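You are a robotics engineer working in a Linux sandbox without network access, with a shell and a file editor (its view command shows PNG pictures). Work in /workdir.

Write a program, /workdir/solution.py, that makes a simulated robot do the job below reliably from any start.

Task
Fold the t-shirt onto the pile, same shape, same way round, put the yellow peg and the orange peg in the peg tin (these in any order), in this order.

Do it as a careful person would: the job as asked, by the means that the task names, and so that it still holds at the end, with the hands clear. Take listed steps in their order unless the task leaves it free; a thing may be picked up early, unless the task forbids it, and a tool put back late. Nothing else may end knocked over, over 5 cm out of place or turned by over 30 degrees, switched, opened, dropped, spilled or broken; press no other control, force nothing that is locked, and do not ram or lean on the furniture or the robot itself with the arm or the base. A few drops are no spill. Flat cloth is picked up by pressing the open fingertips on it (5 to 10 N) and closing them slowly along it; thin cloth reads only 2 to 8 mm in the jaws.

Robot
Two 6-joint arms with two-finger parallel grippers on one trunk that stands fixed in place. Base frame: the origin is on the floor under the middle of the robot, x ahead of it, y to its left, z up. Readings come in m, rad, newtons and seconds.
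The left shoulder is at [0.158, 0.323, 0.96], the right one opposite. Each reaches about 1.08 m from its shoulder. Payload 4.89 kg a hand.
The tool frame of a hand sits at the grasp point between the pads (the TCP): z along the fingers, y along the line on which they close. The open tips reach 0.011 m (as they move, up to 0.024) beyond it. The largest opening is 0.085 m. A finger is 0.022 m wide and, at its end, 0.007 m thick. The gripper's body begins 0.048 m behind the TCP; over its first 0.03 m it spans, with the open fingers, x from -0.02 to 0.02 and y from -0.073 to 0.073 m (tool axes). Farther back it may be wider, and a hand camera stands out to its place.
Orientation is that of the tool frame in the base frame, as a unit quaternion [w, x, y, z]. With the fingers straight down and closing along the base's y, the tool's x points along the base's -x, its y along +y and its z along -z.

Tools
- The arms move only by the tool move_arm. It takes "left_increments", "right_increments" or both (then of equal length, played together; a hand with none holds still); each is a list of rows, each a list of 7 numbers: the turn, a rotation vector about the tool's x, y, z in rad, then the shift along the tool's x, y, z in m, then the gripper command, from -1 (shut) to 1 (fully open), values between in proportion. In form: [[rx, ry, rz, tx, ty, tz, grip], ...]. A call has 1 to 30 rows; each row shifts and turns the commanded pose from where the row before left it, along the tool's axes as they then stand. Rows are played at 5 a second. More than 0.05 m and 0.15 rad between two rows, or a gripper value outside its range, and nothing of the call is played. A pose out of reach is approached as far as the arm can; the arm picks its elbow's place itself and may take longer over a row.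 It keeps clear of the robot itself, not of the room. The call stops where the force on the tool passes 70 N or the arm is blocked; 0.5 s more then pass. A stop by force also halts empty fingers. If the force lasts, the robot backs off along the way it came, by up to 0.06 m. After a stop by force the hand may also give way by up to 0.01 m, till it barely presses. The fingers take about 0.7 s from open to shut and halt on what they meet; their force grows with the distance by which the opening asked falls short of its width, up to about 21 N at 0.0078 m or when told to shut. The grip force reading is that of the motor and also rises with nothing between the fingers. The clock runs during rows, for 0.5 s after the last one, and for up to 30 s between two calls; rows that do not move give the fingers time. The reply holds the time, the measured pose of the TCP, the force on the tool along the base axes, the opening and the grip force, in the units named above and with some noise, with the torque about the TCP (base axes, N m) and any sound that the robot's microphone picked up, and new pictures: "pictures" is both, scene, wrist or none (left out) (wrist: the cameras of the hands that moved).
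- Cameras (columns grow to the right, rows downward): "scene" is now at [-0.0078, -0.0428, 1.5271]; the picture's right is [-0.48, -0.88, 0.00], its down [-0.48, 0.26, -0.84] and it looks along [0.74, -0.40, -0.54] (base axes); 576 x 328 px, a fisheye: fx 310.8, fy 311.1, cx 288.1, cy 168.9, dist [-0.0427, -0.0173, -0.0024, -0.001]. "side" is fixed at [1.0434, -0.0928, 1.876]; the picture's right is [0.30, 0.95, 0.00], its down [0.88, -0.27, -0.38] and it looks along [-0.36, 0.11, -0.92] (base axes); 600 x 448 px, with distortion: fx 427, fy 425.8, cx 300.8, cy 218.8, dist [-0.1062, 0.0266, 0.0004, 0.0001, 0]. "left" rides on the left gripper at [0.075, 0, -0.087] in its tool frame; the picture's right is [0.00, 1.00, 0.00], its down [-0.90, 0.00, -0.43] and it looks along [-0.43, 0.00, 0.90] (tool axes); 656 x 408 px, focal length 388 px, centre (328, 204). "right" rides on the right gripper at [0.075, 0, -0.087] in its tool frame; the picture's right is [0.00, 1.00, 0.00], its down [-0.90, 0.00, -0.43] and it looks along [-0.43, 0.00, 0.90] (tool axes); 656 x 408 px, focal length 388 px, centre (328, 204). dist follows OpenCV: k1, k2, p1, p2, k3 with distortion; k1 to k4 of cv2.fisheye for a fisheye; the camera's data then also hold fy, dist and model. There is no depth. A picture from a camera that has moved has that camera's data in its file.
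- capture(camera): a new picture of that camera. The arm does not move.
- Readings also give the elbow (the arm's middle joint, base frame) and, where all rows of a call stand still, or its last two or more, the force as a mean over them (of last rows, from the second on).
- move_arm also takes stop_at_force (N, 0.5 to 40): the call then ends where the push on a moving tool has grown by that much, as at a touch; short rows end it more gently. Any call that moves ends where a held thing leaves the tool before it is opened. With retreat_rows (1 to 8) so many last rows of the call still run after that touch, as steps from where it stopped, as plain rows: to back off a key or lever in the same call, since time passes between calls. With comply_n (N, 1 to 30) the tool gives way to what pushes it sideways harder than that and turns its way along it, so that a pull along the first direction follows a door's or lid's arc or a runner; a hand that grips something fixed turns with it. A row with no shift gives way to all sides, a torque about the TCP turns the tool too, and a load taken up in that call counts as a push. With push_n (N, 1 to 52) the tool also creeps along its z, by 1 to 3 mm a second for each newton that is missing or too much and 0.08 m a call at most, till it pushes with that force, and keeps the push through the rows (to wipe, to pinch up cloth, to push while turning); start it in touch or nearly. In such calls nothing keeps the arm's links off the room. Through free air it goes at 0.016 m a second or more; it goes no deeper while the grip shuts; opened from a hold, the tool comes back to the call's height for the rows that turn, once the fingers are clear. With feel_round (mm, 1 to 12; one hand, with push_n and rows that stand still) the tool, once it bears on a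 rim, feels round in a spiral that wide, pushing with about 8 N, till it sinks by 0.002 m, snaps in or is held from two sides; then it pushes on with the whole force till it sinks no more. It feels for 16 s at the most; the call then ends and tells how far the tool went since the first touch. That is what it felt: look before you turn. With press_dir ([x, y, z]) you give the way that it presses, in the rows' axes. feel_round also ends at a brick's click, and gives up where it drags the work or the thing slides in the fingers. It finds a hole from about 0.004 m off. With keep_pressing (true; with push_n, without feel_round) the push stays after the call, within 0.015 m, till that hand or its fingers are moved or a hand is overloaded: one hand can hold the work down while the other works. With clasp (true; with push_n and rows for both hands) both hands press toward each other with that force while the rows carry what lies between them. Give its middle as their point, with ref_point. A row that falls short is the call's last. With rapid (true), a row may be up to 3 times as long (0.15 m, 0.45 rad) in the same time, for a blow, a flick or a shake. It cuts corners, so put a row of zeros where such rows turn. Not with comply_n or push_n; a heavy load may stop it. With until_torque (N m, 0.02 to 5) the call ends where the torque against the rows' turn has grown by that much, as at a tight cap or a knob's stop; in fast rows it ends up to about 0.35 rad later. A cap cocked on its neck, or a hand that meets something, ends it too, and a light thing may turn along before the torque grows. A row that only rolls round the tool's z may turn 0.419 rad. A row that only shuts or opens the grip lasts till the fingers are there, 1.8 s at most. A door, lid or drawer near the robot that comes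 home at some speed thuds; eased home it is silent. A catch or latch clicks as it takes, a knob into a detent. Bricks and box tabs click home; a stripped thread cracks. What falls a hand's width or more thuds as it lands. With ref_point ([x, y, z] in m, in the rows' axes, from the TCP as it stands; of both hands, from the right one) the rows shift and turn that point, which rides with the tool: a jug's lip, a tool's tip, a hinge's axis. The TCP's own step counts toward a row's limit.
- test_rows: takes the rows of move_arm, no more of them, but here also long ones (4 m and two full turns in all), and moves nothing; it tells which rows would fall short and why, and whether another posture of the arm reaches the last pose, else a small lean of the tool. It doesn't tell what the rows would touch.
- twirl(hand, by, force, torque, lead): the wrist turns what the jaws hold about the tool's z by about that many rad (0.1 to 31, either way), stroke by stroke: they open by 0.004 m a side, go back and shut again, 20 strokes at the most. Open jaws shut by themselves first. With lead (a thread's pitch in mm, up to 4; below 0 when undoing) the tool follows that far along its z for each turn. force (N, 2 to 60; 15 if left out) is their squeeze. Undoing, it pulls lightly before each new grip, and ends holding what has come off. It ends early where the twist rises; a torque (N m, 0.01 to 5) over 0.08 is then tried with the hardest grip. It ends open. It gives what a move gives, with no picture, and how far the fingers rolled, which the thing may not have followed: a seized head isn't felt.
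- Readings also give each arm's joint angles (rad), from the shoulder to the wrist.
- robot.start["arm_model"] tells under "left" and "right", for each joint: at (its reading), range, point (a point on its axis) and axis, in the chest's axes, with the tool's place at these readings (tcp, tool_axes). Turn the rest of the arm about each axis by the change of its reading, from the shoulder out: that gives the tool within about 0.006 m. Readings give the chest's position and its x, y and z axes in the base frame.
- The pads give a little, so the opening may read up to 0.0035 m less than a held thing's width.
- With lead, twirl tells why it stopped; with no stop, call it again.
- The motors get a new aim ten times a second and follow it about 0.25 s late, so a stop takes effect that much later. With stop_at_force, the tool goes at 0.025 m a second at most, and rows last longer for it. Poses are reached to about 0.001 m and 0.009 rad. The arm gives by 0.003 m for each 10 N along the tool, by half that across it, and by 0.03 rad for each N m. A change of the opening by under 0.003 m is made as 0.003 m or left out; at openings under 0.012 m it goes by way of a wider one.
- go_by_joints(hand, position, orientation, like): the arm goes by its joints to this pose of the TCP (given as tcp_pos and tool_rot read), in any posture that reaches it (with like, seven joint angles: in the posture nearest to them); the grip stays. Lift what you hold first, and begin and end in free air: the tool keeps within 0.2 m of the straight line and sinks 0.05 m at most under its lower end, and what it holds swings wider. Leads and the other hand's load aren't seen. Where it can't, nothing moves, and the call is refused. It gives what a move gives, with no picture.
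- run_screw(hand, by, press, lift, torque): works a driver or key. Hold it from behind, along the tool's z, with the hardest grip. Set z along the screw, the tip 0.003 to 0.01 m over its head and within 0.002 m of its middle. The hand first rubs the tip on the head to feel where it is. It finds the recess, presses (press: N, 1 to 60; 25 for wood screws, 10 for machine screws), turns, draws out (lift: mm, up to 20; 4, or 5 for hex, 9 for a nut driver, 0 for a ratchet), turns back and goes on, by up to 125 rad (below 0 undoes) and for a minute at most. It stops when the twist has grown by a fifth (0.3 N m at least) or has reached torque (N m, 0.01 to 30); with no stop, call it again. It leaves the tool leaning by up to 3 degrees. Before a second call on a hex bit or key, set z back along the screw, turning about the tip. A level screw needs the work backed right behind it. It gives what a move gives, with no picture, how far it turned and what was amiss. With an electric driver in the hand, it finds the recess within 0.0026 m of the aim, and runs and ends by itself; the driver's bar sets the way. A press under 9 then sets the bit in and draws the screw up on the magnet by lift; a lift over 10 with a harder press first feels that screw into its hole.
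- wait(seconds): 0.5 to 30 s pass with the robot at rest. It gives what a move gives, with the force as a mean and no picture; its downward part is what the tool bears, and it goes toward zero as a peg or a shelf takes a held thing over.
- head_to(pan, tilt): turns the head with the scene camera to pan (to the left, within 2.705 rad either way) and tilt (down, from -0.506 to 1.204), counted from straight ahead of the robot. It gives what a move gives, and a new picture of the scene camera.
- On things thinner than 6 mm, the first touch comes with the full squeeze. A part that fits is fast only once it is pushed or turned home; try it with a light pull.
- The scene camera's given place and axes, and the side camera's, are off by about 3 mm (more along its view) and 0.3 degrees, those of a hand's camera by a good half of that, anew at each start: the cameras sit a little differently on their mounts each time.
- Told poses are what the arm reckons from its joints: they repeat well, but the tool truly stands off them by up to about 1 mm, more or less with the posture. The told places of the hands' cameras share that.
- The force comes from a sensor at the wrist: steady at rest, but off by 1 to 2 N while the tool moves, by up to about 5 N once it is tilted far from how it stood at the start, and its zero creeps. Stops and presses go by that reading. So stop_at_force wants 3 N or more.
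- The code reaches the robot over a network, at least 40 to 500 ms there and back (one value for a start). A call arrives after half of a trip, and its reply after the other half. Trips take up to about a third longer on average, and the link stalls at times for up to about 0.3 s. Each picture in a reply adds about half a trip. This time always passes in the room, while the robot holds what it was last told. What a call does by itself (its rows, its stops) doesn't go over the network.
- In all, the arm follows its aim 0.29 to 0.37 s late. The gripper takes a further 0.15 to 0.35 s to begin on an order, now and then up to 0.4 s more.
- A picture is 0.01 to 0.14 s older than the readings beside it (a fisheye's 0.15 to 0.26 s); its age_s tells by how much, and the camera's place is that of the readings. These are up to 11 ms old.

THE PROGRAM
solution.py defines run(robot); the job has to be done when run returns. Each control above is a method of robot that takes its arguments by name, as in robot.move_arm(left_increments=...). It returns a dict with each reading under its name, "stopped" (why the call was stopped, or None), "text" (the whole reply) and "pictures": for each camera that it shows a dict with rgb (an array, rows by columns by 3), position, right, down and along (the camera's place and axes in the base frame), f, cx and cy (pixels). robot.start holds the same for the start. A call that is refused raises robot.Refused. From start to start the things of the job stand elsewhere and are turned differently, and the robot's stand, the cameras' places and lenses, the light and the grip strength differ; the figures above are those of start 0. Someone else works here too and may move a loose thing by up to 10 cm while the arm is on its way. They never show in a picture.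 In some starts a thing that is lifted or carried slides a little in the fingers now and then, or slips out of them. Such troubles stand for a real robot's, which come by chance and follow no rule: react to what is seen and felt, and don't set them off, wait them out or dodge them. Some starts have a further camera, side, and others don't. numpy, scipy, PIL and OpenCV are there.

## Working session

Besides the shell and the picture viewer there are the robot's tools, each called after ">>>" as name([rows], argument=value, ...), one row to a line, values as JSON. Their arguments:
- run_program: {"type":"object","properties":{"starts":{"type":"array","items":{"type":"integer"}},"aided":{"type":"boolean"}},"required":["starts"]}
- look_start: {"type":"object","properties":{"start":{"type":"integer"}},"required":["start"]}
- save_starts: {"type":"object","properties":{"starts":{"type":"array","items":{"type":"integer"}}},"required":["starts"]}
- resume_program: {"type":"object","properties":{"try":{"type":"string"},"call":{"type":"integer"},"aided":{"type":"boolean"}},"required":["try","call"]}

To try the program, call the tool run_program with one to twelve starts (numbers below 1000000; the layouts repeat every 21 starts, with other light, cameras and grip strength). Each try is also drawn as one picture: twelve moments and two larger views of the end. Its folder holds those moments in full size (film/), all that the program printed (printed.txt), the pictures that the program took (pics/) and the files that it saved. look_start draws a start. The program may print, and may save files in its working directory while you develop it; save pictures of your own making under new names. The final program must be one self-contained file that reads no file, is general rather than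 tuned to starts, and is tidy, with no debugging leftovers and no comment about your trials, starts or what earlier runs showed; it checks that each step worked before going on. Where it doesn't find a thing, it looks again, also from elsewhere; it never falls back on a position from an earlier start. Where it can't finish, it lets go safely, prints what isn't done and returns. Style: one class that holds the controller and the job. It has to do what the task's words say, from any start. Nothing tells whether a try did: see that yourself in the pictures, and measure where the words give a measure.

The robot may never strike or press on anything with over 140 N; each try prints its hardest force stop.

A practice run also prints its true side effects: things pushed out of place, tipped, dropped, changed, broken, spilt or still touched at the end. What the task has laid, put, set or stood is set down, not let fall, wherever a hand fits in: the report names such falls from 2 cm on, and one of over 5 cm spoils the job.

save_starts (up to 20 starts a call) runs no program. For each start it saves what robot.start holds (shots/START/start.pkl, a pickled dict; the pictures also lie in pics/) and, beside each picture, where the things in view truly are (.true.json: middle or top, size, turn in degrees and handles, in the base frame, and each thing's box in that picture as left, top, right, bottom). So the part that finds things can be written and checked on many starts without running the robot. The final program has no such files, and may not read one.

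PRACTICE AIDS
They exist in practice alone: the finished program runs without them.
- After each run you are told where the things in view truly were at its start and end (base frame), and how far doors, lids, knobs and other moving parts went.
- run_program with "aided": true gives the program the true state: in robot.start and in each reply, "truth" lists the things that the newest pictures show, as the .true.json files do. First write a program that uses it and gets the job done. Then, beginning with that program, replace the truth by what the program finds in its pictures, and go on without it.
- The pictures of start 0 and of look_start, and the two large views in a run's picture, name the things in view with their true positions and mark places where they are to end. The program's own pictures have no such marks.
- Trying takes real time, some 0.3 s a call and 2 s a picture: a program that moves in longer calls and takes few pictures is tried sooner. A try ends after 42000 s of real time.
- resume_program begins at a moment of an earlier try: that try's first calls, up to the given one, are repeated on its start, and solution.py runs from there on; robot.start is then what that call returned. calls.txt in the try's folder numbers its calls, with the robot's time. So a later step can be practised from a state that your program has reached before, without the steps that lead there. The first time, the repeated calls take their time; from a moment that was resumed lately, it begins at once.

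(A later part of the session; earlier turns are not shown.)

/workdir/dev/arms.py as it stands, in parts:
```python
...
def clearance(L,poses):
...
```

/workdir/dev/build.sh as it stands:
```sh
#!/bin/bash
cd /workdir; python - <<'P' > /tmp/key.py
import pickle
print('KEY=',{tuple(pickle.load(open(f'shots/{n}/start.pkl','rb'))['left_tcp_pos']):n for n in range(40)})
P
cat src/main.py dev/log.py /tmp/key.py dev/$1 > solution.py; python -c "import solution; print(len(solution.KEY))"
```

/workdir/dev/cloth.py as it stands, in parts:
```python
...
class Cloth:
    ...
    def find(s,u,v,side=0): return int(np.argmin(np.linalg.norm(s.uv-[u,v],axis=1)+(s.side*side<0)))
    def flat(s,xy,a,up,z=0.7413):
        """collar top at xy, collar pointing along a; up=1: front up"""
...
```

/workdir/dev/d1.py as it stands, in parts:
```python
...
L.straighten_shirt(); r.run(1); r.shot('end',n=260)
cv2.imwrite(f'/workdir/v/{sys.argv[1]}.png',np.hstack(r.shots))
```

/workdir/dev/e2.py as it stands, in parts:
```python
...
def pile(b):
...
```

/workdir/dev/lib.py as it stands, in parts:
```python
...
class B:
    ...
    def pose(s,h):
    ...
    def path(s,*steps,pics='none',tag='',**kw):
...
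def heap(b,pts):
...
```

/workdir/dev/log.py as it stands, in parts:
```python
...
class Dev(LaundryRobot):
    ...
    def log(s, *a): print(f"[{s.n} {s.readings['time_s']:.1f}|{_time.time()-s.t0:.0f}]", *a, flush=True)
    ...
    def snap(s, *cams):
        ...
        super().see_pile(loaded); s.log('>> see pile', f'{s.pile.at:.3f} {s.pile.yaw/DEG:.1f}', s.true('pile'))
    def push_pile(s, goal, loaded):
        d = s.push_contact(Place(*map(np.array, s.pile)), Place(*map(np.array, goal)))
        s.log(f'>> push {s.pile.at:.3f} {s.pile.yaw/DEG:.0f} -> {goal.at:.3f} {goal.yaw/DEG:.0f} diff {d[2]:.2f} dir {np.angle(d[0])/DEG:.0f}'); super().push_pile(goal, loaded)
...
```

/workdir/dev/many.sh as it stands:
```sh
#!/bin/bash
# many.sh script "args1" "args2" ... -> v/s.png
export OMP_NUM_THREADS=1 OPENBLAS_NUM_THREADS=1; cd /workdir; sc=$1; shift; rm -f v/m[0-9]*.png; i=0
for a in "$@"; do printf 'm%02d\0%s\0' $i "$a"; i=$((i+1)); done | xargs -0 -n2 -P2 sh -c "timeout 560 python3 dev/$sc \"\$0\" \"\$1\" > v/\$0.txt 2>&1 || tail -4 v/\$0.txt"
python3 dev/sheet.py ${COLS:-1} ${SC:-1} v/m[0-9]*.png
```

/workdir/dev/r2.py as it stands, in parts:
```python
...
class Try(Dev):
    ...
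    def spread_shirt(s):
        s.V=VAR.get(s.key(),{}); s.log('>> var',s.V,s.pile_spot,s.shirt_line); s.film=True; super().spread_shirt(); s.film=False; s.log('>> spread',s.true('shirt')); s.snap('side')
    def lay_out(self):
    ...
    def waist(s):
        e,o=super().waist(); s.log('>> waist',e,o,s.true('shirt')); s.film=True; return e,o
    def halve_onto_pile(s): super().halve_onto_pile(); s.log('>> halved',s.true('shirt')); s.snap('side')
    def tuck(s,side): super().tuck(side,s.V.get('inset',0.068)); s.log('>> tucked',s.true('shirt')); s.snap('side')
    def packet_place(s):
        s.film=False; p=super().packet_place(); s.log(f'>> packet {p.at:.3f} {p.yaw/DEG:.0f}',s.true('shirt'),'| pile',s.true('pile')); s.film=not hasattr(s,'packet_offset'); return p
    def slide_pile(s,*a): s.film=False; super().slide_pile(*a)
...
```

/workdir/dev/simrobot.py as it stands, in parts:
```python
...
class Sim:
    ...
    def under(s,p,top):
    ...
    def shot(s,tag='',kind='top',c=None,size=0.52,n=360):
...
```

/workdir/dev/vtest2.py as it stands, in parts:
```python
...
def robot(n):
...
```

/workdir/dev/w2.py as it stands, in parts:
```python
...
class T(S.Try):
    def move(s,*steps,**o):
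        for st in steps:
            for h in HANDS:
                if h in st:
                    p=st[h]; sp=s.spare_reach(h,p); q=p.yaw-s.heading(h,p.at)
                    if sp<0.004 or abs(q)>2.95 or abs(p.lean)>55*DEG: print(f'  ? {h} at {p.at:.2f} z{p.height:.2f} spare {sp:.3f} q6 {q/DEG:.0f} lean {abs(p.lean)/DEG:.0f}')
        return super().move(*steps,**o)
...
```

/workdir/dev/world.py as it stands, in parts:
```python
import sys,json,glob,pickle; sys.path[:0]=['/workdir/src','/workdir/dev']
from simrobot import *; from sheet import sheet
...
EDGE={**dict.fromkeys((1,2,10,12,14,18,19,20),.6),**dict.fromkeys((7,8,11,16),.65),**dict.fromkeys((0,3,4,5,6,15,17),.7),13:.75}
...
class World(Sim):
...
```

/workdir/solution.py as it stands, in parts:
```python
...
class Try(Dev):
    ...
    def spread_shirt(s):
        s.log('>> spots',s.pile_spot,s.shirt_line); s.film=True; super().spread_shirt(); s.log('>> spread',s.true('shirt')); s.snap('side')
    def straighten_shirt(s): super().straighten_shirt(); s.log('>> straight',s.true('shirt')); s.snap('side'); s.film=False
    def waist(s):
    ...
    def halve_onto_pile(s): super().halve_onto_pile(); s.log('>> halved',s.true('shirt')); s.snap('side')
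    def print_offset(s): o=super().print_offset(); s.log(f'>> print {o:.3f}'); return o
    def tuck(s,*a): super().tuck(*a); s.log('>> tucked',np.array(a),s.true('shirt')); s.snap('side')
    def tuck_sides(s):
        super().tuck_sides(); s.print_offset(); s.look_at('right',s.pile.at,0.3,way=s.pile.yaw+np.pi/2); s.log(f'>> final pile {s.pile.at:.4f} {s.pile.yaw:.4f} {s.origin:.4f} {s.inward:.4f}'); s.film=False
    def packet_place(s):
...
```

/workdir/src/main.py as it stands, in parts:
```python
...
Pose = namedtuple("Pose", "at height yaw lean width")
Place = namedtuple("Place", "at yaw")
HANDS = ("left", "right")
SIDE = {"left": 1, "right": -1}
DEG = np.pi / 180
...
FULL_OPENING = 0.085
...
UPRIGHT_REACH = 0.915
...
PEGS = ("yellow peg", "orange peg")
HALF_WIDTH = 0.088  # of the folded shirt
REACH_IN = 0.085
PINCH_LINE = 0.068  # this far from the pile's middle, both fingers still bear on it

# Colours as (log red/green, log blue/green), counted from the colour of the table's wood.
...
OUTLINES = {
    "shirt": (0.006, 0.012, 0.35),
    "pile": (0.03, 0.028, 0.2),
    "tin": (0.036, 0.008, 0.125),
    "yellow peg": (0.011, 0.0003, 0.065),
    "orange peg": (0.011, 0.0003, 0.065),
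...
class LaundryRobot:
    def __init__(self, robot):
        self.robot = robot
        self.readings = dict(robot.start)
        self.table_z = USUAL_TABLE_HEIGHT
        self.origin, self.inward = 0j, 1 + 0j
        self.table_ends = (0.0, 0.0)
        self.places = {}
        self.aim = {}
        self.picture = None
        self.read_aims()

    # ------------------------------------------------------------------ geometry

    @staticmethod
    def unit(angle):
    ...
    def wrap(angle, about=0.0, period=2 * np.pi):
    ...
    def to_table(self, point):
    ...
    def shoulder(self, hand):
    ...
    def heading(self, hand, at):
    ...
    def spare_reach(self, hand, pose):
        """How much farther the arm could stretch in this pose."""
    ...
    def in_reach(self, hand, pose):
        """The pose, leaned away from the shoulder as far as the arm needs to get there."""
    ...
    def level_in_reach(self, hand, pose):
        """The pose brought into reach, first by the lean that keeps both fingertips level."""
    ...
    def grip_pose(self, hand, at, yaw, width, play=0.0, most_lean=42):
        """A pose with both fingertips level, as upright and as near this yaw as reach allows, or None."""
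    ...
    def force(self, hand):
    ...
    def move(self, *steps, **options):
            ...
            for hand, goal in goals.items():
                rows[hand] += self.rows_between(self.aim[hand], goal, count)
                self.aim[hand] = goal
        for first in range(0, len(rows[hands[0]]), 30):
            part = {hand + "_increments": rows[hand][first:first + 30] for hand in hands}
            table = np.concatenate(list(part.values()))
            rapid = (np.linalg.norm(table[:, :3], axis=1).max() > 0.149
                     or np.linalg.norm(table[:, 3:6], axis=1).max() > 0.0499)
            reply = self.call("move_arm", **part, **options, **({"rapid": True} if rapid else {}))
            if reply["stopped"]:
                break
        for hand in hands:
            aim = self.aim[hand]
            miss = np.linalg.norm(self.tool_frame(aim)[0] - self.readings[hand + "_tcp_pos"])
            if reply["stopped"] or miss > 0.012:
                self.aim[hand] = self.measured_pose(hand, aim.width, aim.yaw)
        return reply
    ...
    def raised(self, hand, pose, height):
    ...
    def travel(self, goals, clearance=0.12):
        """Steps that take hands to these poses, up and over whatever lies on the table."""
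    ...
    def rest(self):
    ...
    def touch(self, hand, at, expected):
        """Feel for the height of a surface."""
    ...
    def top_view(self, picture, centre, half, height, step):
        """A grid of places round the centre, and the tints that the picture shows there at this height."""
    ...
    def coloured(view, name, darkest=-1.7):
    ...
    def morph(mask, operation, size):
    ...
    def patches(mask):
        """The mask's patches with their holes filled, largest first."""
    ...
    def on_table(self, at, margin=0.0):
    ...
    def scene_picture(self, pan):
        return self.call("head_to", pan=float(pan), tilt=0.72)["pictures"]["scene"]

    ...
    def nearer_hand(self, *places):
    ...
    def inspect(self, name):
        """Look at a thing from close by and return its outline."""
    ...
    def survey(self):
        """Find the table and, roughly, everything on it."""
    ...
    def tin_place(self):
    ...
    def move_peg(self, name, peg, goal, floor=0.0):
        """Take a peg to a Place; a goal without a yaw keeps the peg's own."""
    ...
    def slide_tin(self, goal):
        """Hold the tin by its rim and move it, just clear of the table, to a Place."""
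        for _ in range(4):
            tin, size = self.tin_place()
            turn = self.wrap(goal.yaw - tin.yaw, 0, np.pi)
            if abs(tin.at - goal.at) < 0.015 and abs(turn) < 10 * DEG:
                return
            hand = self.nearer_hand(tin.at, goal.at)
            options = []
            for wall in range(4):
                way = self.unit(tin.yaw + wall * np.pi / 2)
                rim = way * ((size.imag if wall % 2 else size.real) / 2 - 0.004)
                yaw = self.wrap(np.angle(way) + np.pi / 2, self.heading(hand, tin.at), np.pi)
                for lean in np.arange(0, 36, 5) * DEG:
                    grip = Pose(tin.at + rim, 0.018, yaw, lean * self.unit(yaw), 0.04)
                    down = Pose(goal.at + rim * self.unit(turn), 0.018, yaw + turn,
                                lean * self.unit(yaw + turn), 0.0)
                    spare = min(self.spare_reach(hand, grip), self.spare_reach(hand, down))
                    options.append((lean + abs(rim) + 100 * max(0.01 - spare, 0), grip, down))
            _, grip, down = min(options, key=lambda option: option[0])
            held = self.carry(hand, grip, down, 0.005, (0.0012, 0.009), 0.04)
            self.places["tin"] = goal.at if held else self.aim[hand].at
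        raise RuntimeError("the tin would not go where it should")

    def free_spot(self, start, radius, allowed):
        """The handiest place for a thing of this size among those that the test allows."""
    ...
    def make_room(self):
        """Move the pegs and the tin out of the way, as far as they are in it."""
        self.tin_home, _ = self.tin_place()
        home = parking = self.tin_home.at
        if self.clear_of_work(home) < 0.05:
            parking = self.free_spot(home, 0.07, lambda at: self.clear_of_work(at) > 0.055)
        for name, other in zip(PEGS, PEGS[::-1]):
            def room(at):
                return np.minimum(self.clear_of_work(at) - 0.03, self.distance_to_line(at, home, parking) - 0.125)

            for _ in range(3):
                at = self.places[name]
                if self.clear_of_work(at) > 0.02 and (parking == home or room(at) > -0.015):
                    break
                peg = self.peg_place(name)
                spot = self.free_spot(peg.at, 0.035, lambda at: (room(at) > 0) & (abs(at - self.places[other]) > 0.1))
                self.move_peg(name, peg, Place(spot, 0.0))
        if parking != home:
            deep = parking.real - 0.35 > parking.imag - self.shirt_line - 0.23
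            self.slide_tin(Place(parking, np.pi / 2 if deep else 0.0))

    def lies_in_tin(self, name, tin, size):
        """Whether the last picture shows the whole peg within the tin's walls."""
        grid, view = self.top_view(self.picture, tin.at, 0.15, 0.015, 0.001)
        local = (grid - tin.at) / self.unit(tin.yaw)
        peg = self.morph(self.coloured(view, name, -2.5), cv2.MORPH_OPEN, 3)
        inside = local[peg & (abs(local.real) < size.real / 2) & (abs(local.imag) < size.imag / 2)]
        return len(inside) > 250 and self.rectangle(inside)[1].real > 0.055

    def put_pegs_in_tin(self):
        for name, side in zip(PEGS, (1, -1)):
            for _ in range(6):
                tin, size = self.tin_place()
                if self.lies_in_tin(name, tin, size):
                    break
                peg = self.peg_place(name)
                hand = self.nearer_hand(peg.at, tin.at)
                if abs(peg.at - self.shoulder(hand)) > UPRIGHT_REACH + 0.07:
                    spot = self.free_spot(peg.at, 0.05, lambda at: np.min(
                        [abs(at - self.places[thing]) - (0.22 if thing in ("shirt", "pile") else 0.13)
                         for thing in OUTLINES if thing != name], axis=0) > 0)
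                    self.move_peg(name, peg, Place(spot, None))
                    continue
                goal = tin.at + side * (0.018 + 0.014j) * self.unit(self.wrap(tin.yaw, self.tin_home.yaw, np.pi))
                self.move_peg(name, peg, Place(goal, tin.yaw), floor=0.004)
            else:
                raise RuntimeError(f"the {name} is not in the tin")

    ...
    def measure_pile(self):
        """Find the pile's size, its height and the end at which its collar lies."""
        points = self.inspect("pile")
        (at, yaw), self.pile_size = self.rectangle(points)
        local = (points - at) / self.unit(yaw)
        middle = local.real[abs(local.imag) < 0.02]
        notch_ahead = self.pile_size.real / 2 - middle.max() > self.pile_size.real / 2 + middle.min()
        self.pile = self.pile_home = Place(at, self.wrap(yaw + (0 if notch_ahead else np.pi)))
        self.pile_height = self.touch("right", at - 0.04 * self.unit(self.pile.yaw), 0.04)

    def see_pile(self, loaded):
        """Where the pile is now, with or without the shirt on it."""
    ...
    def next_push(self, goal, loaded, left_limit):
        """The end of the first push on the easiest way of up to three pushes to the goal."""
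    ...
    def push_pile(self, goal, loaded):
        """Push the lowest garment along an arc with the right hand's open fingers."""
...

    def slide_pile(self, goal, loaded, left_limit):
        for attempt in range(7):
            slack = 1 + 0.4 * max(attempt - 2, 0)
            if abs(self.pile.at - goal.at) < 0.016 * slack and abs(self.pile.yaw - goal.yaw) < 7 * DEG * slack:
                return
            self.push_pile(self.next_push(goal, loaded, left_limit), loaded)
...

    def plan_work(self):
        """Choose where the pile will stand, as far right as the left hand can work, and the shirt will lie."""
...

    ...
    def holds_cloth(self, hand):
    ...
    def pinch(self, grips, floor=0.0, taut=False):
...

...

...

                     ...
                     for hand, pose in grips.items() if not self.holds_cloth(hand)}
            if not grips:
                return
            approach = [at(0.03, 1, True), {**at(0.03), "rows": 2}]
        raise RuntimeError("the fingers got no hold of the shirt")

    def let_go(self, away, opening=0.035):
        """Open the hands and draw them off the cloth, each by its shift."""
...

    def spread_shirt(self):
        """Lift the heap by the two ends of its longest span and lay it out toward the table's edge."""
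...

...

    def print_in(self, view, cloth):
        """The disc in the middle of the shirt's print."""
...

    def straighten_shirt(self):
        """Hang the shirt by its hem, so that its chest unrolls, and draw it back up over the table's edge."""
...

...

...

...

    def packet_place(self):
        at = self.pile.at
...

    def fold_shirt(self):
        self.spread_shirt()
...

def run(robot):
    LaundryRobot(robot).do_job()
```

```bash
cd /workdir; cp src/main.py src/main_010.py; python - <<'E'
s=open('src/main.py').read()
def rep(a,b,n=1):
    global s
    assert s.count(a)==n,(a,s.count(a)); s=s.replace(a,b)
def between(a,b,new):
    global s
    i=s.index(a); j=s.index(b,i); s=s[:i]+new+s[j:]
rep('''HALF_WIDTH = 0.088  # of the folded shirt
REACH_IN = 0.085
PINCH_LINE = 0.068  # this far from the pile's middle, both fingers still bear on it
''','''HEM_HALF = 0.205  # from the hem to the line on which the shirt is halved
HALF_WIDTH = 0.088  # of the folded shirt
PINCH_LINE = 0.068  # this far from the pile's middle, both fingers still bear on it
PINCH_WIDTH = 0.035
REACH_IN = 0.085
TUCK_SPOTS = {"right": (0.058, 0.135), "left": (-0.07, 0.1)}  # how far toward the collar a hand grips; its lift
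''')
rep('''        self.aim = {}
        self.picture = None
''','''        self.aim = {}
        self.picked = {}
        self.picture = None
        self.pile = self.pile_home = self.pile_spot = self.pile_size = self.pile_height = None
        self.tin_home = self.shirt_line = self.packet_offset = None
''')
# tin
rep('''                    options.append((lean + abs(rim) + 100 * max(0.01 - spare, 0), grip, down))''',
'''                    twisted = abs(down.yaw - self.heading(hand, down.at)) > 150 * DEG
                    options.append((lean + abs(rim) + twisted + 100 * max(0.01 - spare, 0), grip, down))''')
rep('''        self.tin_home, _ = self.tin_place()
        home = parking = self.tin_home.at
''','''        home = parking = self.tin_place()[0].at
''')
rep('''            deep = parking.real''','''            self.tin_home, _ = self.tin_place()
            deep = parking.real''')
rep('''        peg = self.morph(self.coloured(view, name, -2.5), cv2.MORPH_OPEN, 3)''','''        peg = self.morph(self.coloured(view * (1.8, 1.8, 1), name, -2.5), cv2.MORPH_OPEN, 3)''')
rep('''        for name, side in zip(PEGS, (1, -1)):
''','''        yaw = None
        for name, side in zip(PEGS, (1, -1)):
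''')
rep('''                tin, size = self.tin_place()
                if self.lies_in_tin''','''                tin, size = self.tin_place()
                yaw = tin.yaw if yaw is None else self.wrap(tin.yaw, yaw, np.pi)
                if self.lies_in_tin''')
rep('''                goal = tin.at + side * (0.018 + 0.014j) * self.unit(self.wrap(tin.yaw, self.tin_home.yaw, np.pi))
                self.move_peg(name, peg, Place(goal, tin.yaw), floor=0.004)''','''                self.move_peg(name, peg, Place(tin.at + side * (0.018 + 0.014j) * self.unit(yaw), yaw), floor=0.004)''')
# pile
rep('self.pile = self.pile_home = Place(at, self.wrap(yaw + (0 if notch_ahead else np.pi)))','self.pile = Place(at, self.wrap(yaw + (0 if notch_ahead else np.pi)))')
between('    def slide_pile(','    def plan_work(','''    def slide_pile(self, goal, loaded, left_limit, slack):
        """Push the pile till it stands within this distance of a Place, and turned about as little."""
        for attempt in range(7):
            miss = max(abs(self.pile.at - goal.at), 0.13 * abs(self.pile.yaw - goal.yaw))
            if miss < slack * (1 + 0.35 * max(attempt - 2, 0)):
                return
            self.push_pile(self.next_push(goal, loaded, left_limit), loaded)
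            self.see_pile(loaded)
        raise RuntimeError("the pile would not go where it should")

''')
rep('''            if not grips:
                return
            approach''','''            if not grips:
                self.picked = dict(self.aim)
                return
            approach''')
between('    def spread_shirt(','    def print_in(','''    def carry_cloth(self, *steps, **options):
        """Move with cloth in both hands and tell whether it stayed there; if not, put it back."""
        if not self.move(*steps, **options)["stopped"] and all(map(self.holds_cloth, HANDS)):
            return True
        self.put_back()
        return False

    def put_back(self):
        self.move({hand: self.raised(hand, pose, pose.height + 0.015) for hand, pose in self.picked.items()})
        self.let_go({hand: 0j for hand in HANDS})

    def heap_mismatch(self, hand, points):
        """The area in which a hand's camera shows the shirt elsewhere than on these places."""
        step = 0.003
        grid, view = self.top_view(self.call("capture", camera=hand)["pictures"][hand], points.mean(), 0.25, 0.01, step)
        cells = np.round((points - grid[0, 0]) / step)
        before = np.zeros(grid.shape, bool)
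        before[tuple(np.clip(part, 0, len(grid) - 1).astype(int) for part in (cells.real, cells.imag))] = True
        changed = np.where(before, self.coloured(view, "wood"), self.coloured(view, "shirt"))
        return self.morph(changed & self.on_table(grid), cv2.MORPH_OPEN, 7).sum() * step ** 2

    def heap_grips(self):
        """Bring the hands over the two ends of the heap's longest span, and return their grips."""
        for _ in range(3):
            points = self.inspect("shirt")
            way = max(self.unit(np.arange(0, 180, 2) * DEG), key=lambda way: np.ptp((points / way).real))
            along = (points / way).real
            ends = {"left": along > along.max() - 0.031, "right": along < along.min() + 0.031}
            grips = {hand: self.grip_pose(hand, points[ends[hand]].mean(), np.angle(way) + twist * DEG, 0.05, play=40)
                     for hand, twist in (("left", 160), ("right", 70))}
            if None in grips.values():
                raise RuntimeError("the shirt is out of reach")
            self.move(*self.travel({hand: self.raised(hand, pose, 0.1) for hand, pose in grips.items()}, 0.1),
                      {"rows": 1})
            if max(self.heap_mismatch(hand, points) for hand in HANDS) < 0.002:
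                break
        return grips

    def spread_line(self):
        """The line on which the heap is laid out: clear of the pile, and as far as may be between the arms."""
        between = (self.shoulder("left") + self.shoulder("right")).imag / 2
        return min(self.shirt_line, max(between + 0.05, self.pile.at.imag + 0.4))

    def spread_shirt(self):
        """Lift the heap by its ends, swing it out over the table and draw it down toward the edge."""
        line = self.spread_line()

        def hang(depth, height, slope=0.016, skew=0, stride=0.048):
            poses = {hand: Pose(complex(depth, line) + 0.13j * side * self.unit(skew * DEG),
                                height - side * slope, -side * 70 * DEG, 40 * DEG * self.unit(-side * 70 * DEG), 0.0)
                     for hand, side in SIDE.items()}
            return {**{hand: self.in_reach(hand, pose) for hand, pose in poses.items()}, "stride": stride}

        far = next((depth for depth in np.arange(0.28, 0.2, -0.01)
                    if abs(hang(depth, 0.43)["right"].lean) < 62 * DEG), 0.2)
        self.pinch(self.heap_grips())
        if (self.carry_cloth({**{hand: self.raised(hand, self.aim[hand], 0.15) for hand in HANDS}, "stride": 0.08},
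                             hang(0.1, 0.4, stride=0.08), hang(far - 0.28, 0.46, stride=0.08), {"rows": 1})
                and self.carry_cloth(hang(far, 0.43, stride=0.14), hang(far - 0.05, 0.26, stride=0.12),
                                     hang(0.09, 0.1, 0.008, 6, 0.07), hang(0.02, 0.022, 0, 11))):
            self.let_go({hand: 0.05j * side for hand, side in SIDE.items()}, 0.04)
            self.places["shirt"] = complex(0.15, line)

    def see_spread_shirt(self):
        """A grid of places on the table, and those that the shirt and its print cover; None if it is a heap."""
        at = complex(0.15, self.places["shirt"].imag - 0.02)
        picture = self.look_at(self.nearer_hand(at), at, 0.42, way=0.0)
        grid, view = self.top_view(picture, at, 0.33, 0.004, 0.0015)
        cloth = self.patches(self.morph(self.coloured(view, "shirt") & (grid.real > -0.04), cv2.MORPH_CLOSE, 7))
        if not cloth or cloth[0].sum() * 0.0015 ** 2 < 0.045:
            return None
        return grid, cloth[0], self.print_in(view, cloth[0])

''')
between('    def straighten_shirt(','    def packet_place(','''    def hem_grips(self):
        """Grips on the corners of the hem. A shirt that is still a heap is spread out first."""
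        for _ in range(3):
            spread = self.see_spread_shirt()
            if spread:
                inner = spread[0][self.morph(spread[1], cv2.MORPH_ERODE, 33)]
                grips = {hand: self.grip_pose(hand, inner[np.argmax((inner / self.unit(side * 42 * DEG)).real)],
                                              0.0, PINCH_WIDTH, play=45) for hand, side in SIDE.items()}
                if None in grips.values():
                    raise RuntimeError("the shirt's hem is out of reach")
                return grips
            self.spread_shirt()
        raise RuntimeError("the shirt would not spread out")

    def straighten_shirt(self):
        """Hang the shirt by its hem, so that its chest unrolls, and draw it back up over the table's edge."""
        grips = self.hem_grips()
        self.pinch(grips, taut=True)
        span = self.aim["left"].at - self.aim["right"].at
        start = self.aim["right"].at + span / 2

        def hang(middle, height, line=1j, stride=0.048):
            poses = {hand: Pose(middle + side * (abs(span) / 2 + 0.004) * line, height,
                                grips[hand].yaw + np.angle(line / span), 0j, 0.0) for hand, side in SIDE.items()}
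            return {**{hand: self.in_reach(hand, pose) for hand, pose in poses.items()}, "stride": stride}

        def at(depth):
            return complex(depth, self.shirt_line)

        far = next((depth for depth in np.arange(0.27, 0.22, -0.005)
                    if all(abs(hang(at(depth), 0.02)[hand].lean) < 52 * DEG for hand in HANDS)), 0.22)
        if not (self.carry_cloth(hang(start - 0.02, 0.08, span / abs(span)), hang(at(0.1), 0.33, stride=0.07),
                                 hang(at(-0.05), 0.46, stride=0.06), {"rows": 2})
                and self.carry_cloth(hang(at(-0.05), 0.27, stride=0.06), hang(at(0.06), 0.16),
                                     hang(at(far - 0.06), 0.04), hang(at(far), 0.012))):
            return False
        self.let_go({hand: 0.02j * side for hand, side in SIDE.items()})
        self.places["shirt"] = at(0.15)
        return True

    def waist(self):
        """The line on which the shirt is to be halved: its ends, and where the print lies from its middle.

        None unless the shirt lies spread out and face up.
        """
        spread = self.see_spread_shirt()
        if not spread or spread[2].sum() < 60:
            return None
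        grid, cloth, disc = spread
        points = grid[cloth]
        lateral = np.median(points.imag[points.real > 0.12]) + np.arange(-0.08, 0.081, 0.01)
        hem = np.array([points.real[abs(points.imag - line) < 0.002].max(initial=0) for line in lateral])
        pairs = np.triu_indices(len(lateral), 5)
        slope = np.median(np.subtract.outer(hem, hem)[pairs] / np.subtract.outer(lateral, lateral)[pairs])
        down = self.unit(-np.arctan(slope))
        middle = complex(np.median(hem - slope * (lateral - lateral.mean())), lateral.mean()) - HEM_HALF * down
        local = (points - middle) / down
        ends = {}
        for hand, side in SIDE.items():
            half = min((side * local.imag)[abs(local.real - ahead) < 0.003].max(initial=0) + 0.15 * ahead
                       for ahead in np.arange(0, 0.061, 0.01))
            ends[hand] = middle + 1j * side * (half - 0.022) * down
        return ends, (grid[disc].mean() - (ends["left"] + ends["right"]) / 2) / down

    def halve_onto_pile(self, least_span):
        """Lift the shirt by its waist and lay it on the pile, the hem half under the chest."""
        waist = self.waist()
        if not waist:
            return False
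        ends, disc = waist
        span, middle = ends["left"] - ends["right"], (ends["left"] + ends["right"]) / 2
        if abs(span) < least_span or abs(disc + 0.075) > 0.03:
            return False
        self.pinch({hand: Pose(at, 0.0, self.wrap(np.angle(-span), -np.pi / 2), 0j, PINCH_WIDTH)
                    for hand, at in ends.items()})
        collar = self.unit(self.pile.yaw)
        first, last = np.angle(span), self.wrap(self.pile.yaw - np.pi / 2, np.pi)

        def hold(centre, line, height, lean=0.0):
            """The left wrist leans out of the way of the right one, which works beyond it."""
            return {hand: self.in_reach(hand, Pose(centre + side * (abs(span) / 2 + 0.001) * self.unit(line), height,
                                                   self.wrap(line - np.pi, -np.pi / 4),
                                                   (hand == "left") * lean * DEG * collar, 0.0))
                    for hand, side in SIDE.items()}

        def over_pile(ahead, height):
            aside = disc.imag + PINCH_LINE - 0.002 - HALF_WIDTH
            return hold(self.pile.at + complex(ahead, aside) * collar, last, self.pile_height + height, 30)

        turn = [hold(middle + (self.pile.at - middle) * part, first + (last - first) * part, 0.31, 40 * part)
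                for part in (0.0, 0.25, 0.5, 0.75)]
        if not (self.carry_cloth(hold(middle, first, 0.12), *turn, over_pile(0.125, 0.26), {"rows": 2})
                and self.carry_cloth(over_pile(0.125, 0.21), over_pile(0.03, 0.14), over_pile(-0.05, 0.06),
                                     over_pile(-0.098, 0.02))):
            return False
        self.let_go({hand: -0.03 * collar for hand in HANDS})
        self.places["shirt"] = self.pile.at
        return True

    def tuck(self, side, line, end):
        """Lift one side of the halved shirt by this fold line, and lay it down with its flap underneath.

        The line, and the end to which the shirt is then drawn by it, count outward from the pile's middle.
        """
        collar = self.unit(self.pile.yaw)
        outward = 1j * side * collar

        def hands(inward, part, height, line=line, width=0.0):
            return {hand: self.level_in_reach(hand, Pose(
                self.pile.at + ahead * collar + (line - inward * REACH_IN * lift / TUCK_SPOTS["right"][1]) * outward,
                self.pile_height + part * lift + height, self.pile.yaw + (np.pi if hand == "right" else 0),
                SIDE[hand] * (28 if hand == "left" else 10) * DEG * collar, width))
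                for hand, (ahead, lift) in TUCK_SPOTS.items()}

        self.pinch(hands(0, 0, 0, width=PINCH_WIDTH), self.pile_height)
        if not (self.carry_cloth(hands(0.35, 0.5, 0), hands(1, 1, 0), {"rows": 1}, pictures="wrist")
                and self.carry_cloth(hands(0.88, 0.7, 0), hands(0.41, 0.25, 0.005), hands(0.06, 0, 0.024),
                                     {**hands(0, 0, 0.02, end), "stride": 0.02})):
            return False
        self.let_go({hand: 0.03 * outward for hand in HANDS})
        return True

    def print_offset(self):
        """How far the print lies to the left of the pile's middle, as seen toward the collar."""
        picture = self.look_at("right", self.pile.at, 0.3, way=self.pile.yaw + np.pi)
        grid, view = self.top_view(picture, self.pile.at, 0.25, self.pile_height + 0.015, 0.0015)
        cloth = self.patches(self.morph(self.coloured(view, "shirt"), cv2.MORPH_CLOSE, 7))
        disc = self.print_in(view, cloth[0]) if cloth else np.zeros(1)
        if disc.sum() < 60:
            raise RuntimeError("the shirt does not lie face up on the pile")
        return ((grid[disc].mean() - self.pile.at) / self.unit(self.pile.yaw)).imag

    def tuck_sides(self):
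        """Fold both sides under. The fingers need the pile beneath them, so each side is drawn there first."""
        for side, target in ((1, HALF_WIDTH - PINCH_LINE), (-1, 0.0)):
            for _ in range(3):
                middle = side * self.print_offset()
                line = min(middle + HALF_WIDTH, PINCH_LINE + 0.003)
                if self.tuck(side, line, line + target - middle - PINCH_WIDTH / 3):
                    break
            else:
                raise RuntimeError("a side of the shirt would not tuck under")

''')
between('    def fold_shirt(','def run(robot)','''    def bring_pile(self):
        if self.pile_home is None:
            self.see_pile(False)
            self.pile_home = self.pile
        self.slide_pile(self.pile_spot, False, self.shirt_line - 0.18, 0.02)

    def fold_shirt(self):
        self.spread_shirt()
        for least_span in (0.235, 0.21, 0.2):
            if self.straighten_shirt():
                self.bring_pile()
                if self.halve_onto_pile(least_span):
                    break
        else:
            raise RuntimeError("the shirt would not lie straight")
        self.tuck_sides()
        at, yaw = self.packet_place()
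        self.packet_offset = Place((at - self.pile.at) / self.unit(self.pile.yaw),
                                   self.wrap(yaw - self.pile.yaw, 0, np.pi / 2))

    # ------------------------------------------------------------------ the job

    def measure_table(self):
        """Feel for the table's height at a bare place."""
        spot = self.free_spot(self.places["pile"], 0.03, lambda at: np.min(
            [abs(at - place) - OUTLINES[name][2] - 0.03 for name, place in self.places.items()], axis=0) > 0)
        self.felt = self.touch(self.nearer_hand(spot), spot, 0.0)

    def prepare(self):
        self.survey()
        self.measure_table()
        self.plan_work()
        self.measure_pile()
        self.make_room()

    def restore(self):
        """Put the pile and the tin back where they stood."""
        if self.pile_home:
            self.slide_pile(self.pile_home, self.packet_offset is not None, self.shirt_line, 0.013)
        if self.tin_home:
            self.slide_tin(self.tin_home)

    def stand_back(self):
        """Set down what a hand may still hold, and draw both hands away."""
        for hand in HANDS:
            if self.aim[hand].width == 0:
                if self.holds_cloth(hand) and self.on_table(self.aim[hand].at):
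                    self.move({hand: self.aim[hand]._replace(height=0.005)}, stop_at_force=4)
                self.let_go({hand: 0j})
        self.rest()

    def do_job(self):
        steps = [(self.prepare, "making room"), (self.fold_shirt, "folding the t-shirt onto the pile"),
                 (self.restore, "putting the pile and the tin back"), (self.put_pegs_in_tin, "putting the pegs in the tin")]
        for index, (step, _) in enumerate(steps):
            try:
                step()
            except (RuntimeError, self.robot.Refused) as trouble:
                print(f"Stopped: {trouble}. Not done: {'; '.join(name for _, name in steps[index:])}.")
                break
        self.stand_back()


''')
open('src/main.py','w').write(s)
E
cat > dev/r3.py <<'E'
class Try(Dev):
    film=False
    def call(s,control,**k):
        if s.film and control=='move_arm' and 'pictures' not in k: k['pictures']='scene'
        return super().call(control,**k)
    def put_back(s): s.log('>> PUT BACK'); s.snap('left','right'); super().put_back()
    def look_at(s,*a,**k):
        f=s.film; s.film=False; p=super().look_at(*a,**k); s.film=f; return p
    def measure_table(s): super().measure_table(); s.log(f'>> felt {s.felt:.4f}',s.force('right'),s.force('left'))
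    def heap_mismatch(s,*a): x=super().heap_mismatch(*a); s.log(f'>> mismatch {x:.5f}'); return x
    def spread_shirt(s):
        s.log('>> spots',s.pile_spot,s.shirt_line,s.spread_line()); s.film=True; super().spread_shirt(); s.log('>> spread',s.true('shirt'))
    def see_spread_shirt(s):
        x=super().see_spread_shirt(); s.log('>> area',x and (x[1].sum()*0.0015**2,x[2].sum())); return x
    def straighten_shirt(s): x=super().straighten_shirt(); s.log('>> straight',x,s.true('shirt')); s.film=False; return x
    def waist(s):
        x=super().waist(); s.log('>> waist',x and (np.array([*x[0].values(),x[1]]),abs(x[0]['left']-x[0]['right'])),s.true('shirt')); s.film=True; return x
    def halve_onto_pile(s,*a): x=super().halve_onto_pile(*a); s.log('>> halved',x,s.true('shirt')); return x
    def print_offset(s): o=super().print_offset(); s.log(f'>> print {o:.3f}'); return o
    def tuck(s,*a): x=super().tuck(*a); s.log('>> tucked',x,np.array(a),s.true('shirt')); return x
    def side_look(s,at,h,way,lean):
        p=s.in_reach('right',Pose(at,h,way,lean,FULL_OPENING)); f=s.film; s.film=False; s.move(*s.travel({'right':p},0.2),{'rows':1}); s.call('capture',camera='right'); s.film=f
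    def tuck_sides(s):
        super().tuck_sides(); s.print_offset(); c=s.unit(s.pile.yaw)
        s.side_look(s.pile.at+0.17*c+0.1,0.14,-0.75,0j); s.side_look(s.pile.at-0.17+0.03*c,0.08,0.0,55*DEG); s.rest()
        s.log(f'>> final pile {s.pile.at:.4f} {s.pile.yaw:.4f} {s.origin:.4f} {s.inward:.4f}'); s.film=False
    def packet_place(s):
        p=super().packet_place(); s.log(f'>> packet {p.at:.3f} {p.yaw/DEG:.0f}',s.true('shirt'),'| pile',s.true('pile')); return p
VAR={}
def run(robot):
    try:
        t=Try(robot); v=VAR.get(t.key(),{}); globals().update(v); print('>> var',t.key(),v); t.do_job()
    except Exception: print(_tb.format_exc())
    print(' '*3000)
E
sed -i 's/    def push_pile(s, goal, loaded):/    def push_pile(s, goal, loaded):/' dev/log.py
cat > dev/w3.py <<'E'
"""kinematic dry run of the whole job on the local model, with arm clearance"""
import sys; sys.path[:0]=['/workdir/dev','/workdir']
from world import *; import solution as S, arms
kw=eval('dict('+sys.argv[2]+')'); MAT={k:kw.pop(k) for k in list(kw) if k in('ell','mu','mut','h','drag','fric','quad','seam','ks','kc','L')}; O=kw.get; MAT.setdefault('mut',0.8)
if O('edge'): EDGE[O('n')]=O('edge')
r=World(O('n',3),O('pa',0),**MAT); DEG=S.DEG
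class T(S.Try):
    def move(s,*steps,**o):
        cur=dict(s.aim); worst=(9,); name=sys._getframe(1).f_code.co_name+'<'+sys._getframe(2).f_code.co_name
        for st in steps:
            nxt={h:st.get(h,cur[h]) for h in HANDS}
            for t in (0.25,0.5,0.75,1):
                P={h:S.Pose(*(a+(b-a)*t for a,b in zip(cur[h],nxt[h]))) for h in HANDS}; c=arms.clearance(s,P); worst=min(worst,c+tuple(f'{p.at:.2f} z{p.height:.2f}' for p in P.values()))
                for h,p in P.items():
                    sp=s.spare_reach(h,p); q=p.yaw-s.heading(h,p.at)
                    if sp<0.002 or t==1 and h in st and (abs(q)>2.9 or abs(p.lean)>55*DEG): print(f'  ? {name} {h} at {p.at:.2f} z{p.height:.2f} spare {sp:.3f} q6 {q/DEG:.0f} lean {abs(p.lean)/DEG:.0f}')
            cur=nxt
        if worst[0]<0.025: print(f'  ? {name} clearance {worst[0]:.3f}',worst[1:])
        return super().move(*steps,**o)
    def true(s,n): return ''
    def key(s): return O('n',3)
    def pinch(s,G,*a,**k):
        if r.heap is not None:
            r.heap=None; r.cloth=True; s.e=r.edge; r.edge=0; r.c.flat((s.e-0.05,s.spread_line()),np.pi,1); r.run(0.2)
            pt=lambda u,v:s.to_table(r.c.x[r.c.find(u,v)]); G={'left':S.Pose(pt(-0.075,0.03),0,-70*DEG,0j,0.04),'right':S.Pose(pt(0.19,0.1),0,70*DEG,0j,0.04)}
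            super().pinch(G); mv=s.move
            def m2(*st,**o): del s.move; x=mv(*st); r.edge=s.e; return x
            s.move=m2
        else: super().pinch(G,*a,**k)
    def print_offset(s): r.shot('',size=0.4); return super().print_offset()
try: T(r).do_job()
finally:
    r.shot('end',size=0.4); cv2.imwrite(f'/workdir/v/{sys.argv[1]}.png',np.hstack(r.shots))
E
dev/build.sh r3.py; time dev/many.sh w3.py "n=13,pa=10" "n=6,pa=-15,edge=0.716"; grep -h -E "^  \?|Stopped|Error|felt|spots|waist|print|area" v/m0[01].txt | cut -c1-200
```

```text
40
[5 6.7|1] >> felt 0.0000 [0 0 0] [0 0 0]
[36 49.9|2] >> spots Place(at=(0.11-0.1150000000000111j), yaw=-1.5707963267948966) 0.2049999999999889 0.04997841914346611
  ? carry_cloth<spread_shirt right at 0.27-0.08j z0.45 spare 0.011 q6 51 lean 60
[47 66.6|22] >> area (np.float64(0.10896975), np.int64(554))
Stopped: the shirt's hem is out of reach. Not done: folding the t-shirt onto the pile; putting the pile and the tin back; putting the pegs in the tin.
[5 6.7|1] >> felt 0.0000 [0 0 0] [0 0 0]
[36 48.7|2] >> spots Place(at=(0.11-0.16500000000000936j), yaw=-1.5707963267948966) 0.15499999999999065 0.05002784800985151
  ? carry_cloth<spread_shirt right at 0.28-0.08j z0.45 spare 0.011 q6 50 lean 55
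[47 65.6|23] >> area (np.float64(0.11114550000000001), np.int64(544))
[63 99.8|78] >> area None
[63 99.8|78] >> waist None 
[65 100.9|80] >> area None
[65 100.9|80] >> spots Place(at=(0.11-0.16500000000000936j), yaw=-1.5707963267948966) 0.15499999999999065 0.15499999999999065
Stopped: the shirt is nowhere to be seen. Not done: folding the t-shirt onto the pile; putting the pile and the tin back; putting the pegs in the tin.
real	1m43.396s
user	2m7.046s
sys	0m0.619s
```

```bash
cd /workdir; python - <<'E'
s=open('src/main.py').read()
a=s.index("                inner = spread[0][self.morph(spread[1], cv2.MORPH_ERODE, 33)]"); b=s.index("                if None in grips.values():\n                    raise RuntimeError(\"the shirt's hem")
s=s[:a]+'''                inner = spread[0][self.morph(spread[1], cv2.MORPH_ERODE, 33)]
                grips = {}
                for hand, side in SIDE.items():
                    beyond = np.maximum(abs(inner - self.shoulder(hand)) - UPRIGHT_REACH - 0.12, 0)
                    corner = inner[np.argmax((inner / self.unit(side * 42 * DEG)).real - 10 * beyond)]
                    grips[hand] = self.grip_pose(hand, corner, 0.0, PINCH_WIDTH, play=45)
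'''+s[b:]
s=s.replace("max(between + 0.05,","max(between + 0.08,")
open('src/main.py','w').write(s)
E
dev/build.sh r3.py; time dev/many.sh w3.py "n=13,pa=10,mut=1.6" "n=6,pa=-15,edge=0.716,mut=1.6"; grep -h -E "^  \?|Stopped|Error|felt|spots|waist|print|area" v/m0[01].txt | grep -v "\] move_arm" | cut -c1-200
```

```text
40
[5 6.7|0] >> felt 0.0000 [0 0 0] [0 0 0]
[36 49.9|2] >> spots Place(at=(0.11-0.1150000000000111j), yaw=-1.5707963267948966) 0.2049999999999889 0.07997841914346611
  ? carry_cloth<spread_shirt right at 0.26-0.05j z0.45 spare 0.013 q6 49 lean 60
[47 66.6|21] >> area (np.float64(0.097164), np.int64(456))
  ? push_pile<push_pile right at 0.32-0.46j z0.01 spare -0.003 q6 -35 lean 25
  ? push_pile<push_pile right at 0.32-0.46j z0.01 spare -0.003 q6 -35 lean 25
  ? push_pile<push_pile right at 0.32-0.46j z0.01 spare -0.003 q6 -35 lean 25
  ? push_pile<push_pile right at 0.32-0.46j z0.01 spare -0.003 q6 -35 lean 25
  ? push_pile<push_pile right at 0.32-0.46j z0.01 spare -0.003 q6 -35 lean 25
[63 101.4|70] >> area (np.float64(0.0555165), np.int64(305))
[63 101.4|70] >> waist (array([-0.005+0.304j,  0.016+0.092j, -0.008+0.001j]), np.float64(0.2139557312305101)) 
[65 102.5|71] >> area (np.float64(0.05555025), np.int64(304))
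  ? pinch<pinch right at 0.19+0.14j z0.01 spare 0.000 q6 -32 lean 42
  ? pinch<pinch right at 0.19+0.14j z0.01 spare 0.000 q6 -32 lean 42
  ? pinch<pinch right at 0.19+0.14j z0.01 spare 0.000 q6 -32 lean 42
  ? pinch<pinch right at 0.19+0.14j z0.01 spare 0.000 q6 -32 lean 42
  ? pinch<pinch right at 0.19+0.14j z0.01 spare 0.000 q6 -32 lean 42
  ? pinch<pinch clearance -0.049 ('cam', 'grip', '0.21+0.16j z0.00', '0.19+0.14j z0.01')
  ? carry_cloth<straighten_shirt clearance -0.043 ('cam', 'grip', '0.02+0.22j z0.40', '0.02+0.19j z0.40')
  ? carry_cloth<straighten_shirt right at 0.22+0.19j z0.01 spare -0.020 q6 5 lean 76
  ? carry_cloth<straighten_shirt clearance -0.050 ('grip', 'grip', '-0.05+0.22j z0.27', '-0.05+0.19j z0.27')
  ? let_go<straighten_shirt right at 0.22+0.19j z0.01 spare -0.020 q6 5 lean 76
  ? let_go<straighten_shirt right at 0.22+0.19j z0.01 spare -0.020 q6 5 lean 76
  ? let_go<straighten_shirt right at 0.22+0.19j z0.01 spare -0.020 q6 5 lean 76
  ? let_go<straighten_shirt right at 0.22+0.19j z0.01 spare -0.021 q6 5 lean 76
  ? let_go<straighten_shirt right at 0.22+0.19j z0.01 spare -0.021 q6 5 lean 76
  ? let_go<straighten_shirt right at 0.22+0.19j z0.01 spare -0.021 q6 5 lean 76
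  ? let_go<straighten_shirt right at 0.22+0.19j z0.01 spare -0.021 q6 5 lean 76
  ? let_go<straighten_shirt right at 0.22+0.19j z0.01 spare -0.021 q6 5 lean 76
  ? let_go<straighten_shirt right at 0.22+0.18j z0.03 spare -0.013 q6 6 lean 76
  ? let_go<straighten_shirt right at 0.22+0.18j z0.05 spare -0.006 q6 6 lean 76
  ? let_go<straighten_shirt right at 0.22+0.17j z0.07 spare 0.001 q6 6 lean 76
  ? let_go<straighten_shirt right at 0.22+0.17j z0.09 spare 0.007 q6 6 lean 76
  ? let_go<straighten_shirt clearance 0.022 ('cam', 'grip', '0.22+0.22j z0.01', '0.22+0.19j z0.01')
  ? look_at<look_at right at 0.22+0.17j z0.12 spare 0.014 q6 6 lean 76
[71 119.0|101] >> area None
[71 119.0|101] >> waist None 
[73 120.1|103] >> area None
[73 120.1|103] >> spots Place(at=(0.11-0.1150000000000111j), yaw=-1.5707963267948966) 0.2049999999999889 0.2049999999999889
  ? carry_cloth<spread_shirt right at 0.21+0.07j z0.45 spare 0.012 q6 41 lean 60
[94 145.2|156] >> area None
[94 145.2|156] >> spots Place(at=(0.11-0.1150000000000111j), yaw=-1.5707963267948966) 0.2049999999999889 0.2049999999999889
  ? carry_cloth<spread_shirt right at 0.21+0.07j z0.45 spare 0.012 q6 41 lean 60
[105 161.9|190] >> area None
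[105 161.9|190] >> spots Place(at=(0.11-0.1150000000000111j), yaw=-1.5707963267948966) 0.2049999999999889 0.2049999999999889
Stopped: the shirt is nowhere to be seen. Not done: folding the t-shirt onto the pile; putting the pile and the tin back; putting the pegs in the tin.
[5 6.7|0] >> felt 0.0000 [0 0 0] [0 0 0]
[36 48.7|2] >> spots Place(at=(0.11-0.16500000000000936j), yaw=-1.5707963267948966) 0.15499999999999065 0.08002784800985151
  ? carry_cloth<spread_shirt right at 0.28-0.05j z0.45 spare 0.011 q6 49 lean 57
[47 65.6|23] >> area (np.float64(0.04848525), np.int64(367))
[63 99.6|50] >> area (np.float64(0.04838175), np.int64(308))
[63 99.6|50] >> waist (array([0.077+0.123j, 0.082+0.065j, 0.13 +0.068j]), np.float64(0.05859181190907233)) 
[65 100.7|50] >> area (np.float64(0.048357000000000004), np.int64(308))
  ? pinch<pinch right at 0.26+0.06j z0.01 spare 0.002 q6 -28 lean 36
  ? pinch<pinch right at 0.26+0.06j z0.01 spare 0.002 q6 -28 lean 36
  ? pinch<pinch right at 0.26+0.06j z0.01 spare 0.002 q6 -28 lean 36
  ? pinch<pinch right at 0.26+0.06j z0.01 spare 0.002 q6 -28 lean 36
  ? pinch<pinch right at 0.26+0.06j z0.01 spare 0.002 q6 -28 lean 36
[71 116.4|72] >> area (np.float64(0.04530825), np.int64(183))
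[71 116.4|72] >> waist (array([0.072+0.118j, 0.077+0.049j, 0.126+0.075j]), np.float64(0.06976824205603623)) 
[73 117.5|74] >> area (np.float64(0.04531725), np.int64(158))
[79 133.2|100] >> area None
[79 133.2|100] >> waist None 
Stopped: the shirt would not lie straight. Not done: folding the t-shirt onto the pile; putting the pile and the tin back; putting the pegs in the tin.
real	3m30.545s
user	5m9.553s
sys	0m0.659s
```

```bash
cd /workdir; python - <<'E'
s=open('dev/w3.py').read()
a=s.index("    def pinch(s,G"); b=s.index("    def print_offset")
s=s[:a]+'''    def pinch(s,G,*a,**k):
        if s.stage in 'AD' or O('dry'):
            r.cloth=False; hc=s.holds_cloth; s.holds_cloth=lambda h:True
        super().pinch(G,*a,**k)
    def put(s,hem,line): r.heap=None; r.cloth=True; r.edge=0; r.c.flat((abs(s.origin)+hem-0.43,line),np.pi,1); r.run(0.2); s.__dict__.pop('holds_cloth',0)
    def spread_shirt(s): s.stage='A'; s.e=r.edge; super().spread_shirt(); s.put(0.28,s.spread_line())
    def straighten_shirt(s): s.stage='D'; x=super().straighten_shirt(); s.put(s.aim['left'].at.real+0.026,s.shirt_line); return x
    def halve_onto_pile(s,*a):
        s.stage='M'; x=super().halve_onto_pile(*a)
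        if O('dry'): s.print_offset=lambda:0.0; s.packet_place=lambda:s.pile; s.restore=s.put_pegs_in_tin=lambda:0
        return x
    def carry_cloth(s,*a,**k):
        x=super().carry_cloth(*a,**k)
        if s.stage=='M': r.edge=s.e
        return x
'''+s[b:]
s=s.replace("for t in (0.25,0.5,0.75,1):","for t in (0.33,0.67,1):").replace("if sp<0.002 or","if sp<0.0 or")
open('dev/w3.py','w').write(s)
s=open('src/main.py').read()
s=s.replace('''                if None in grips.values():
                    raise RuntimeError("the shirt's hem is out of reach")
                return grips
''','''                if None in grips.values():
                    raise RuntimeError("the shirt's hem is out of reach")
                if (grips["left"].at - grips["right"].at).imag > 0.14:
                    return grips
''')
open('src/main.py','w').write(s)
E
dev/build.sh r3.py; time dev/many.sh w3.py "n=13,pa=10,dry=1" "n=6,pa=-15,edge=0.716,dry=1" "n=1,pa=25,dry=1,edge=0.59" "n=7,pa=-25,dry=1"; grep -h -E "^  \?|Stopped|Error|spots|waist|see pile" v/m0[0-3].txt | grep -v "\] move_arm" | uniq | cut -c1-200
```

```text
40
[36 49.9|2] >> spots Place(at=(0.11-0.1150000000000111j), yaw=-1.5707963267948966) 0.2049999999999889 0.07997841914346611
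  ? carry_cloth<carry_cloth right at 0.26-0.05j z0.45 spare 0.013 q6 49 lean 60
Stopped: the pile is nowhere to be seen. Not done: folding the t-shirt onto the pile; putting the pile and the tin back; putting the pegs in the tin.
[36 48.7|2] >> spots Place(at=(0.11-0.16500000000000936j), yaw=-1.5707963267948966) 0.15499999999999065 0.08002784800985151
  ? carry_cloth<carry_cloth right at 0.28-0.05j z0.45 spare 0.011 q6 49 lean 57
Stopped: the pile is nowhere to be seen. Not done: folding the t-shirt onto the pile; putting the pile and the tin back; putting the pegs in the tin.
[29 38.9|1] >> spots Place(at=(0.11-0.2950000000000078j), yaw=-1.5707963267948966) 0.024999999999992195 0.024999999999992195
Stopped: the pile is nowhere to be seen. Not done: folding the t-shirt onto the pile; putting the pile and the tin back; putting the pegs in the tin.
[29 37.1|1] >> spots Place(at=(0.11-0.2500000000000092j), yaw=-1.5707963267948966) 0.06999999999999079 0.06999999999999079
Stopped: the pile is nowhere to be seen. Not done: folding the t-shirt onto the pile; putting the pile and the tin back; putting the pegs in the tin.
real	0m17.844s
user	0m34.036s
sys	0m0.792s
```

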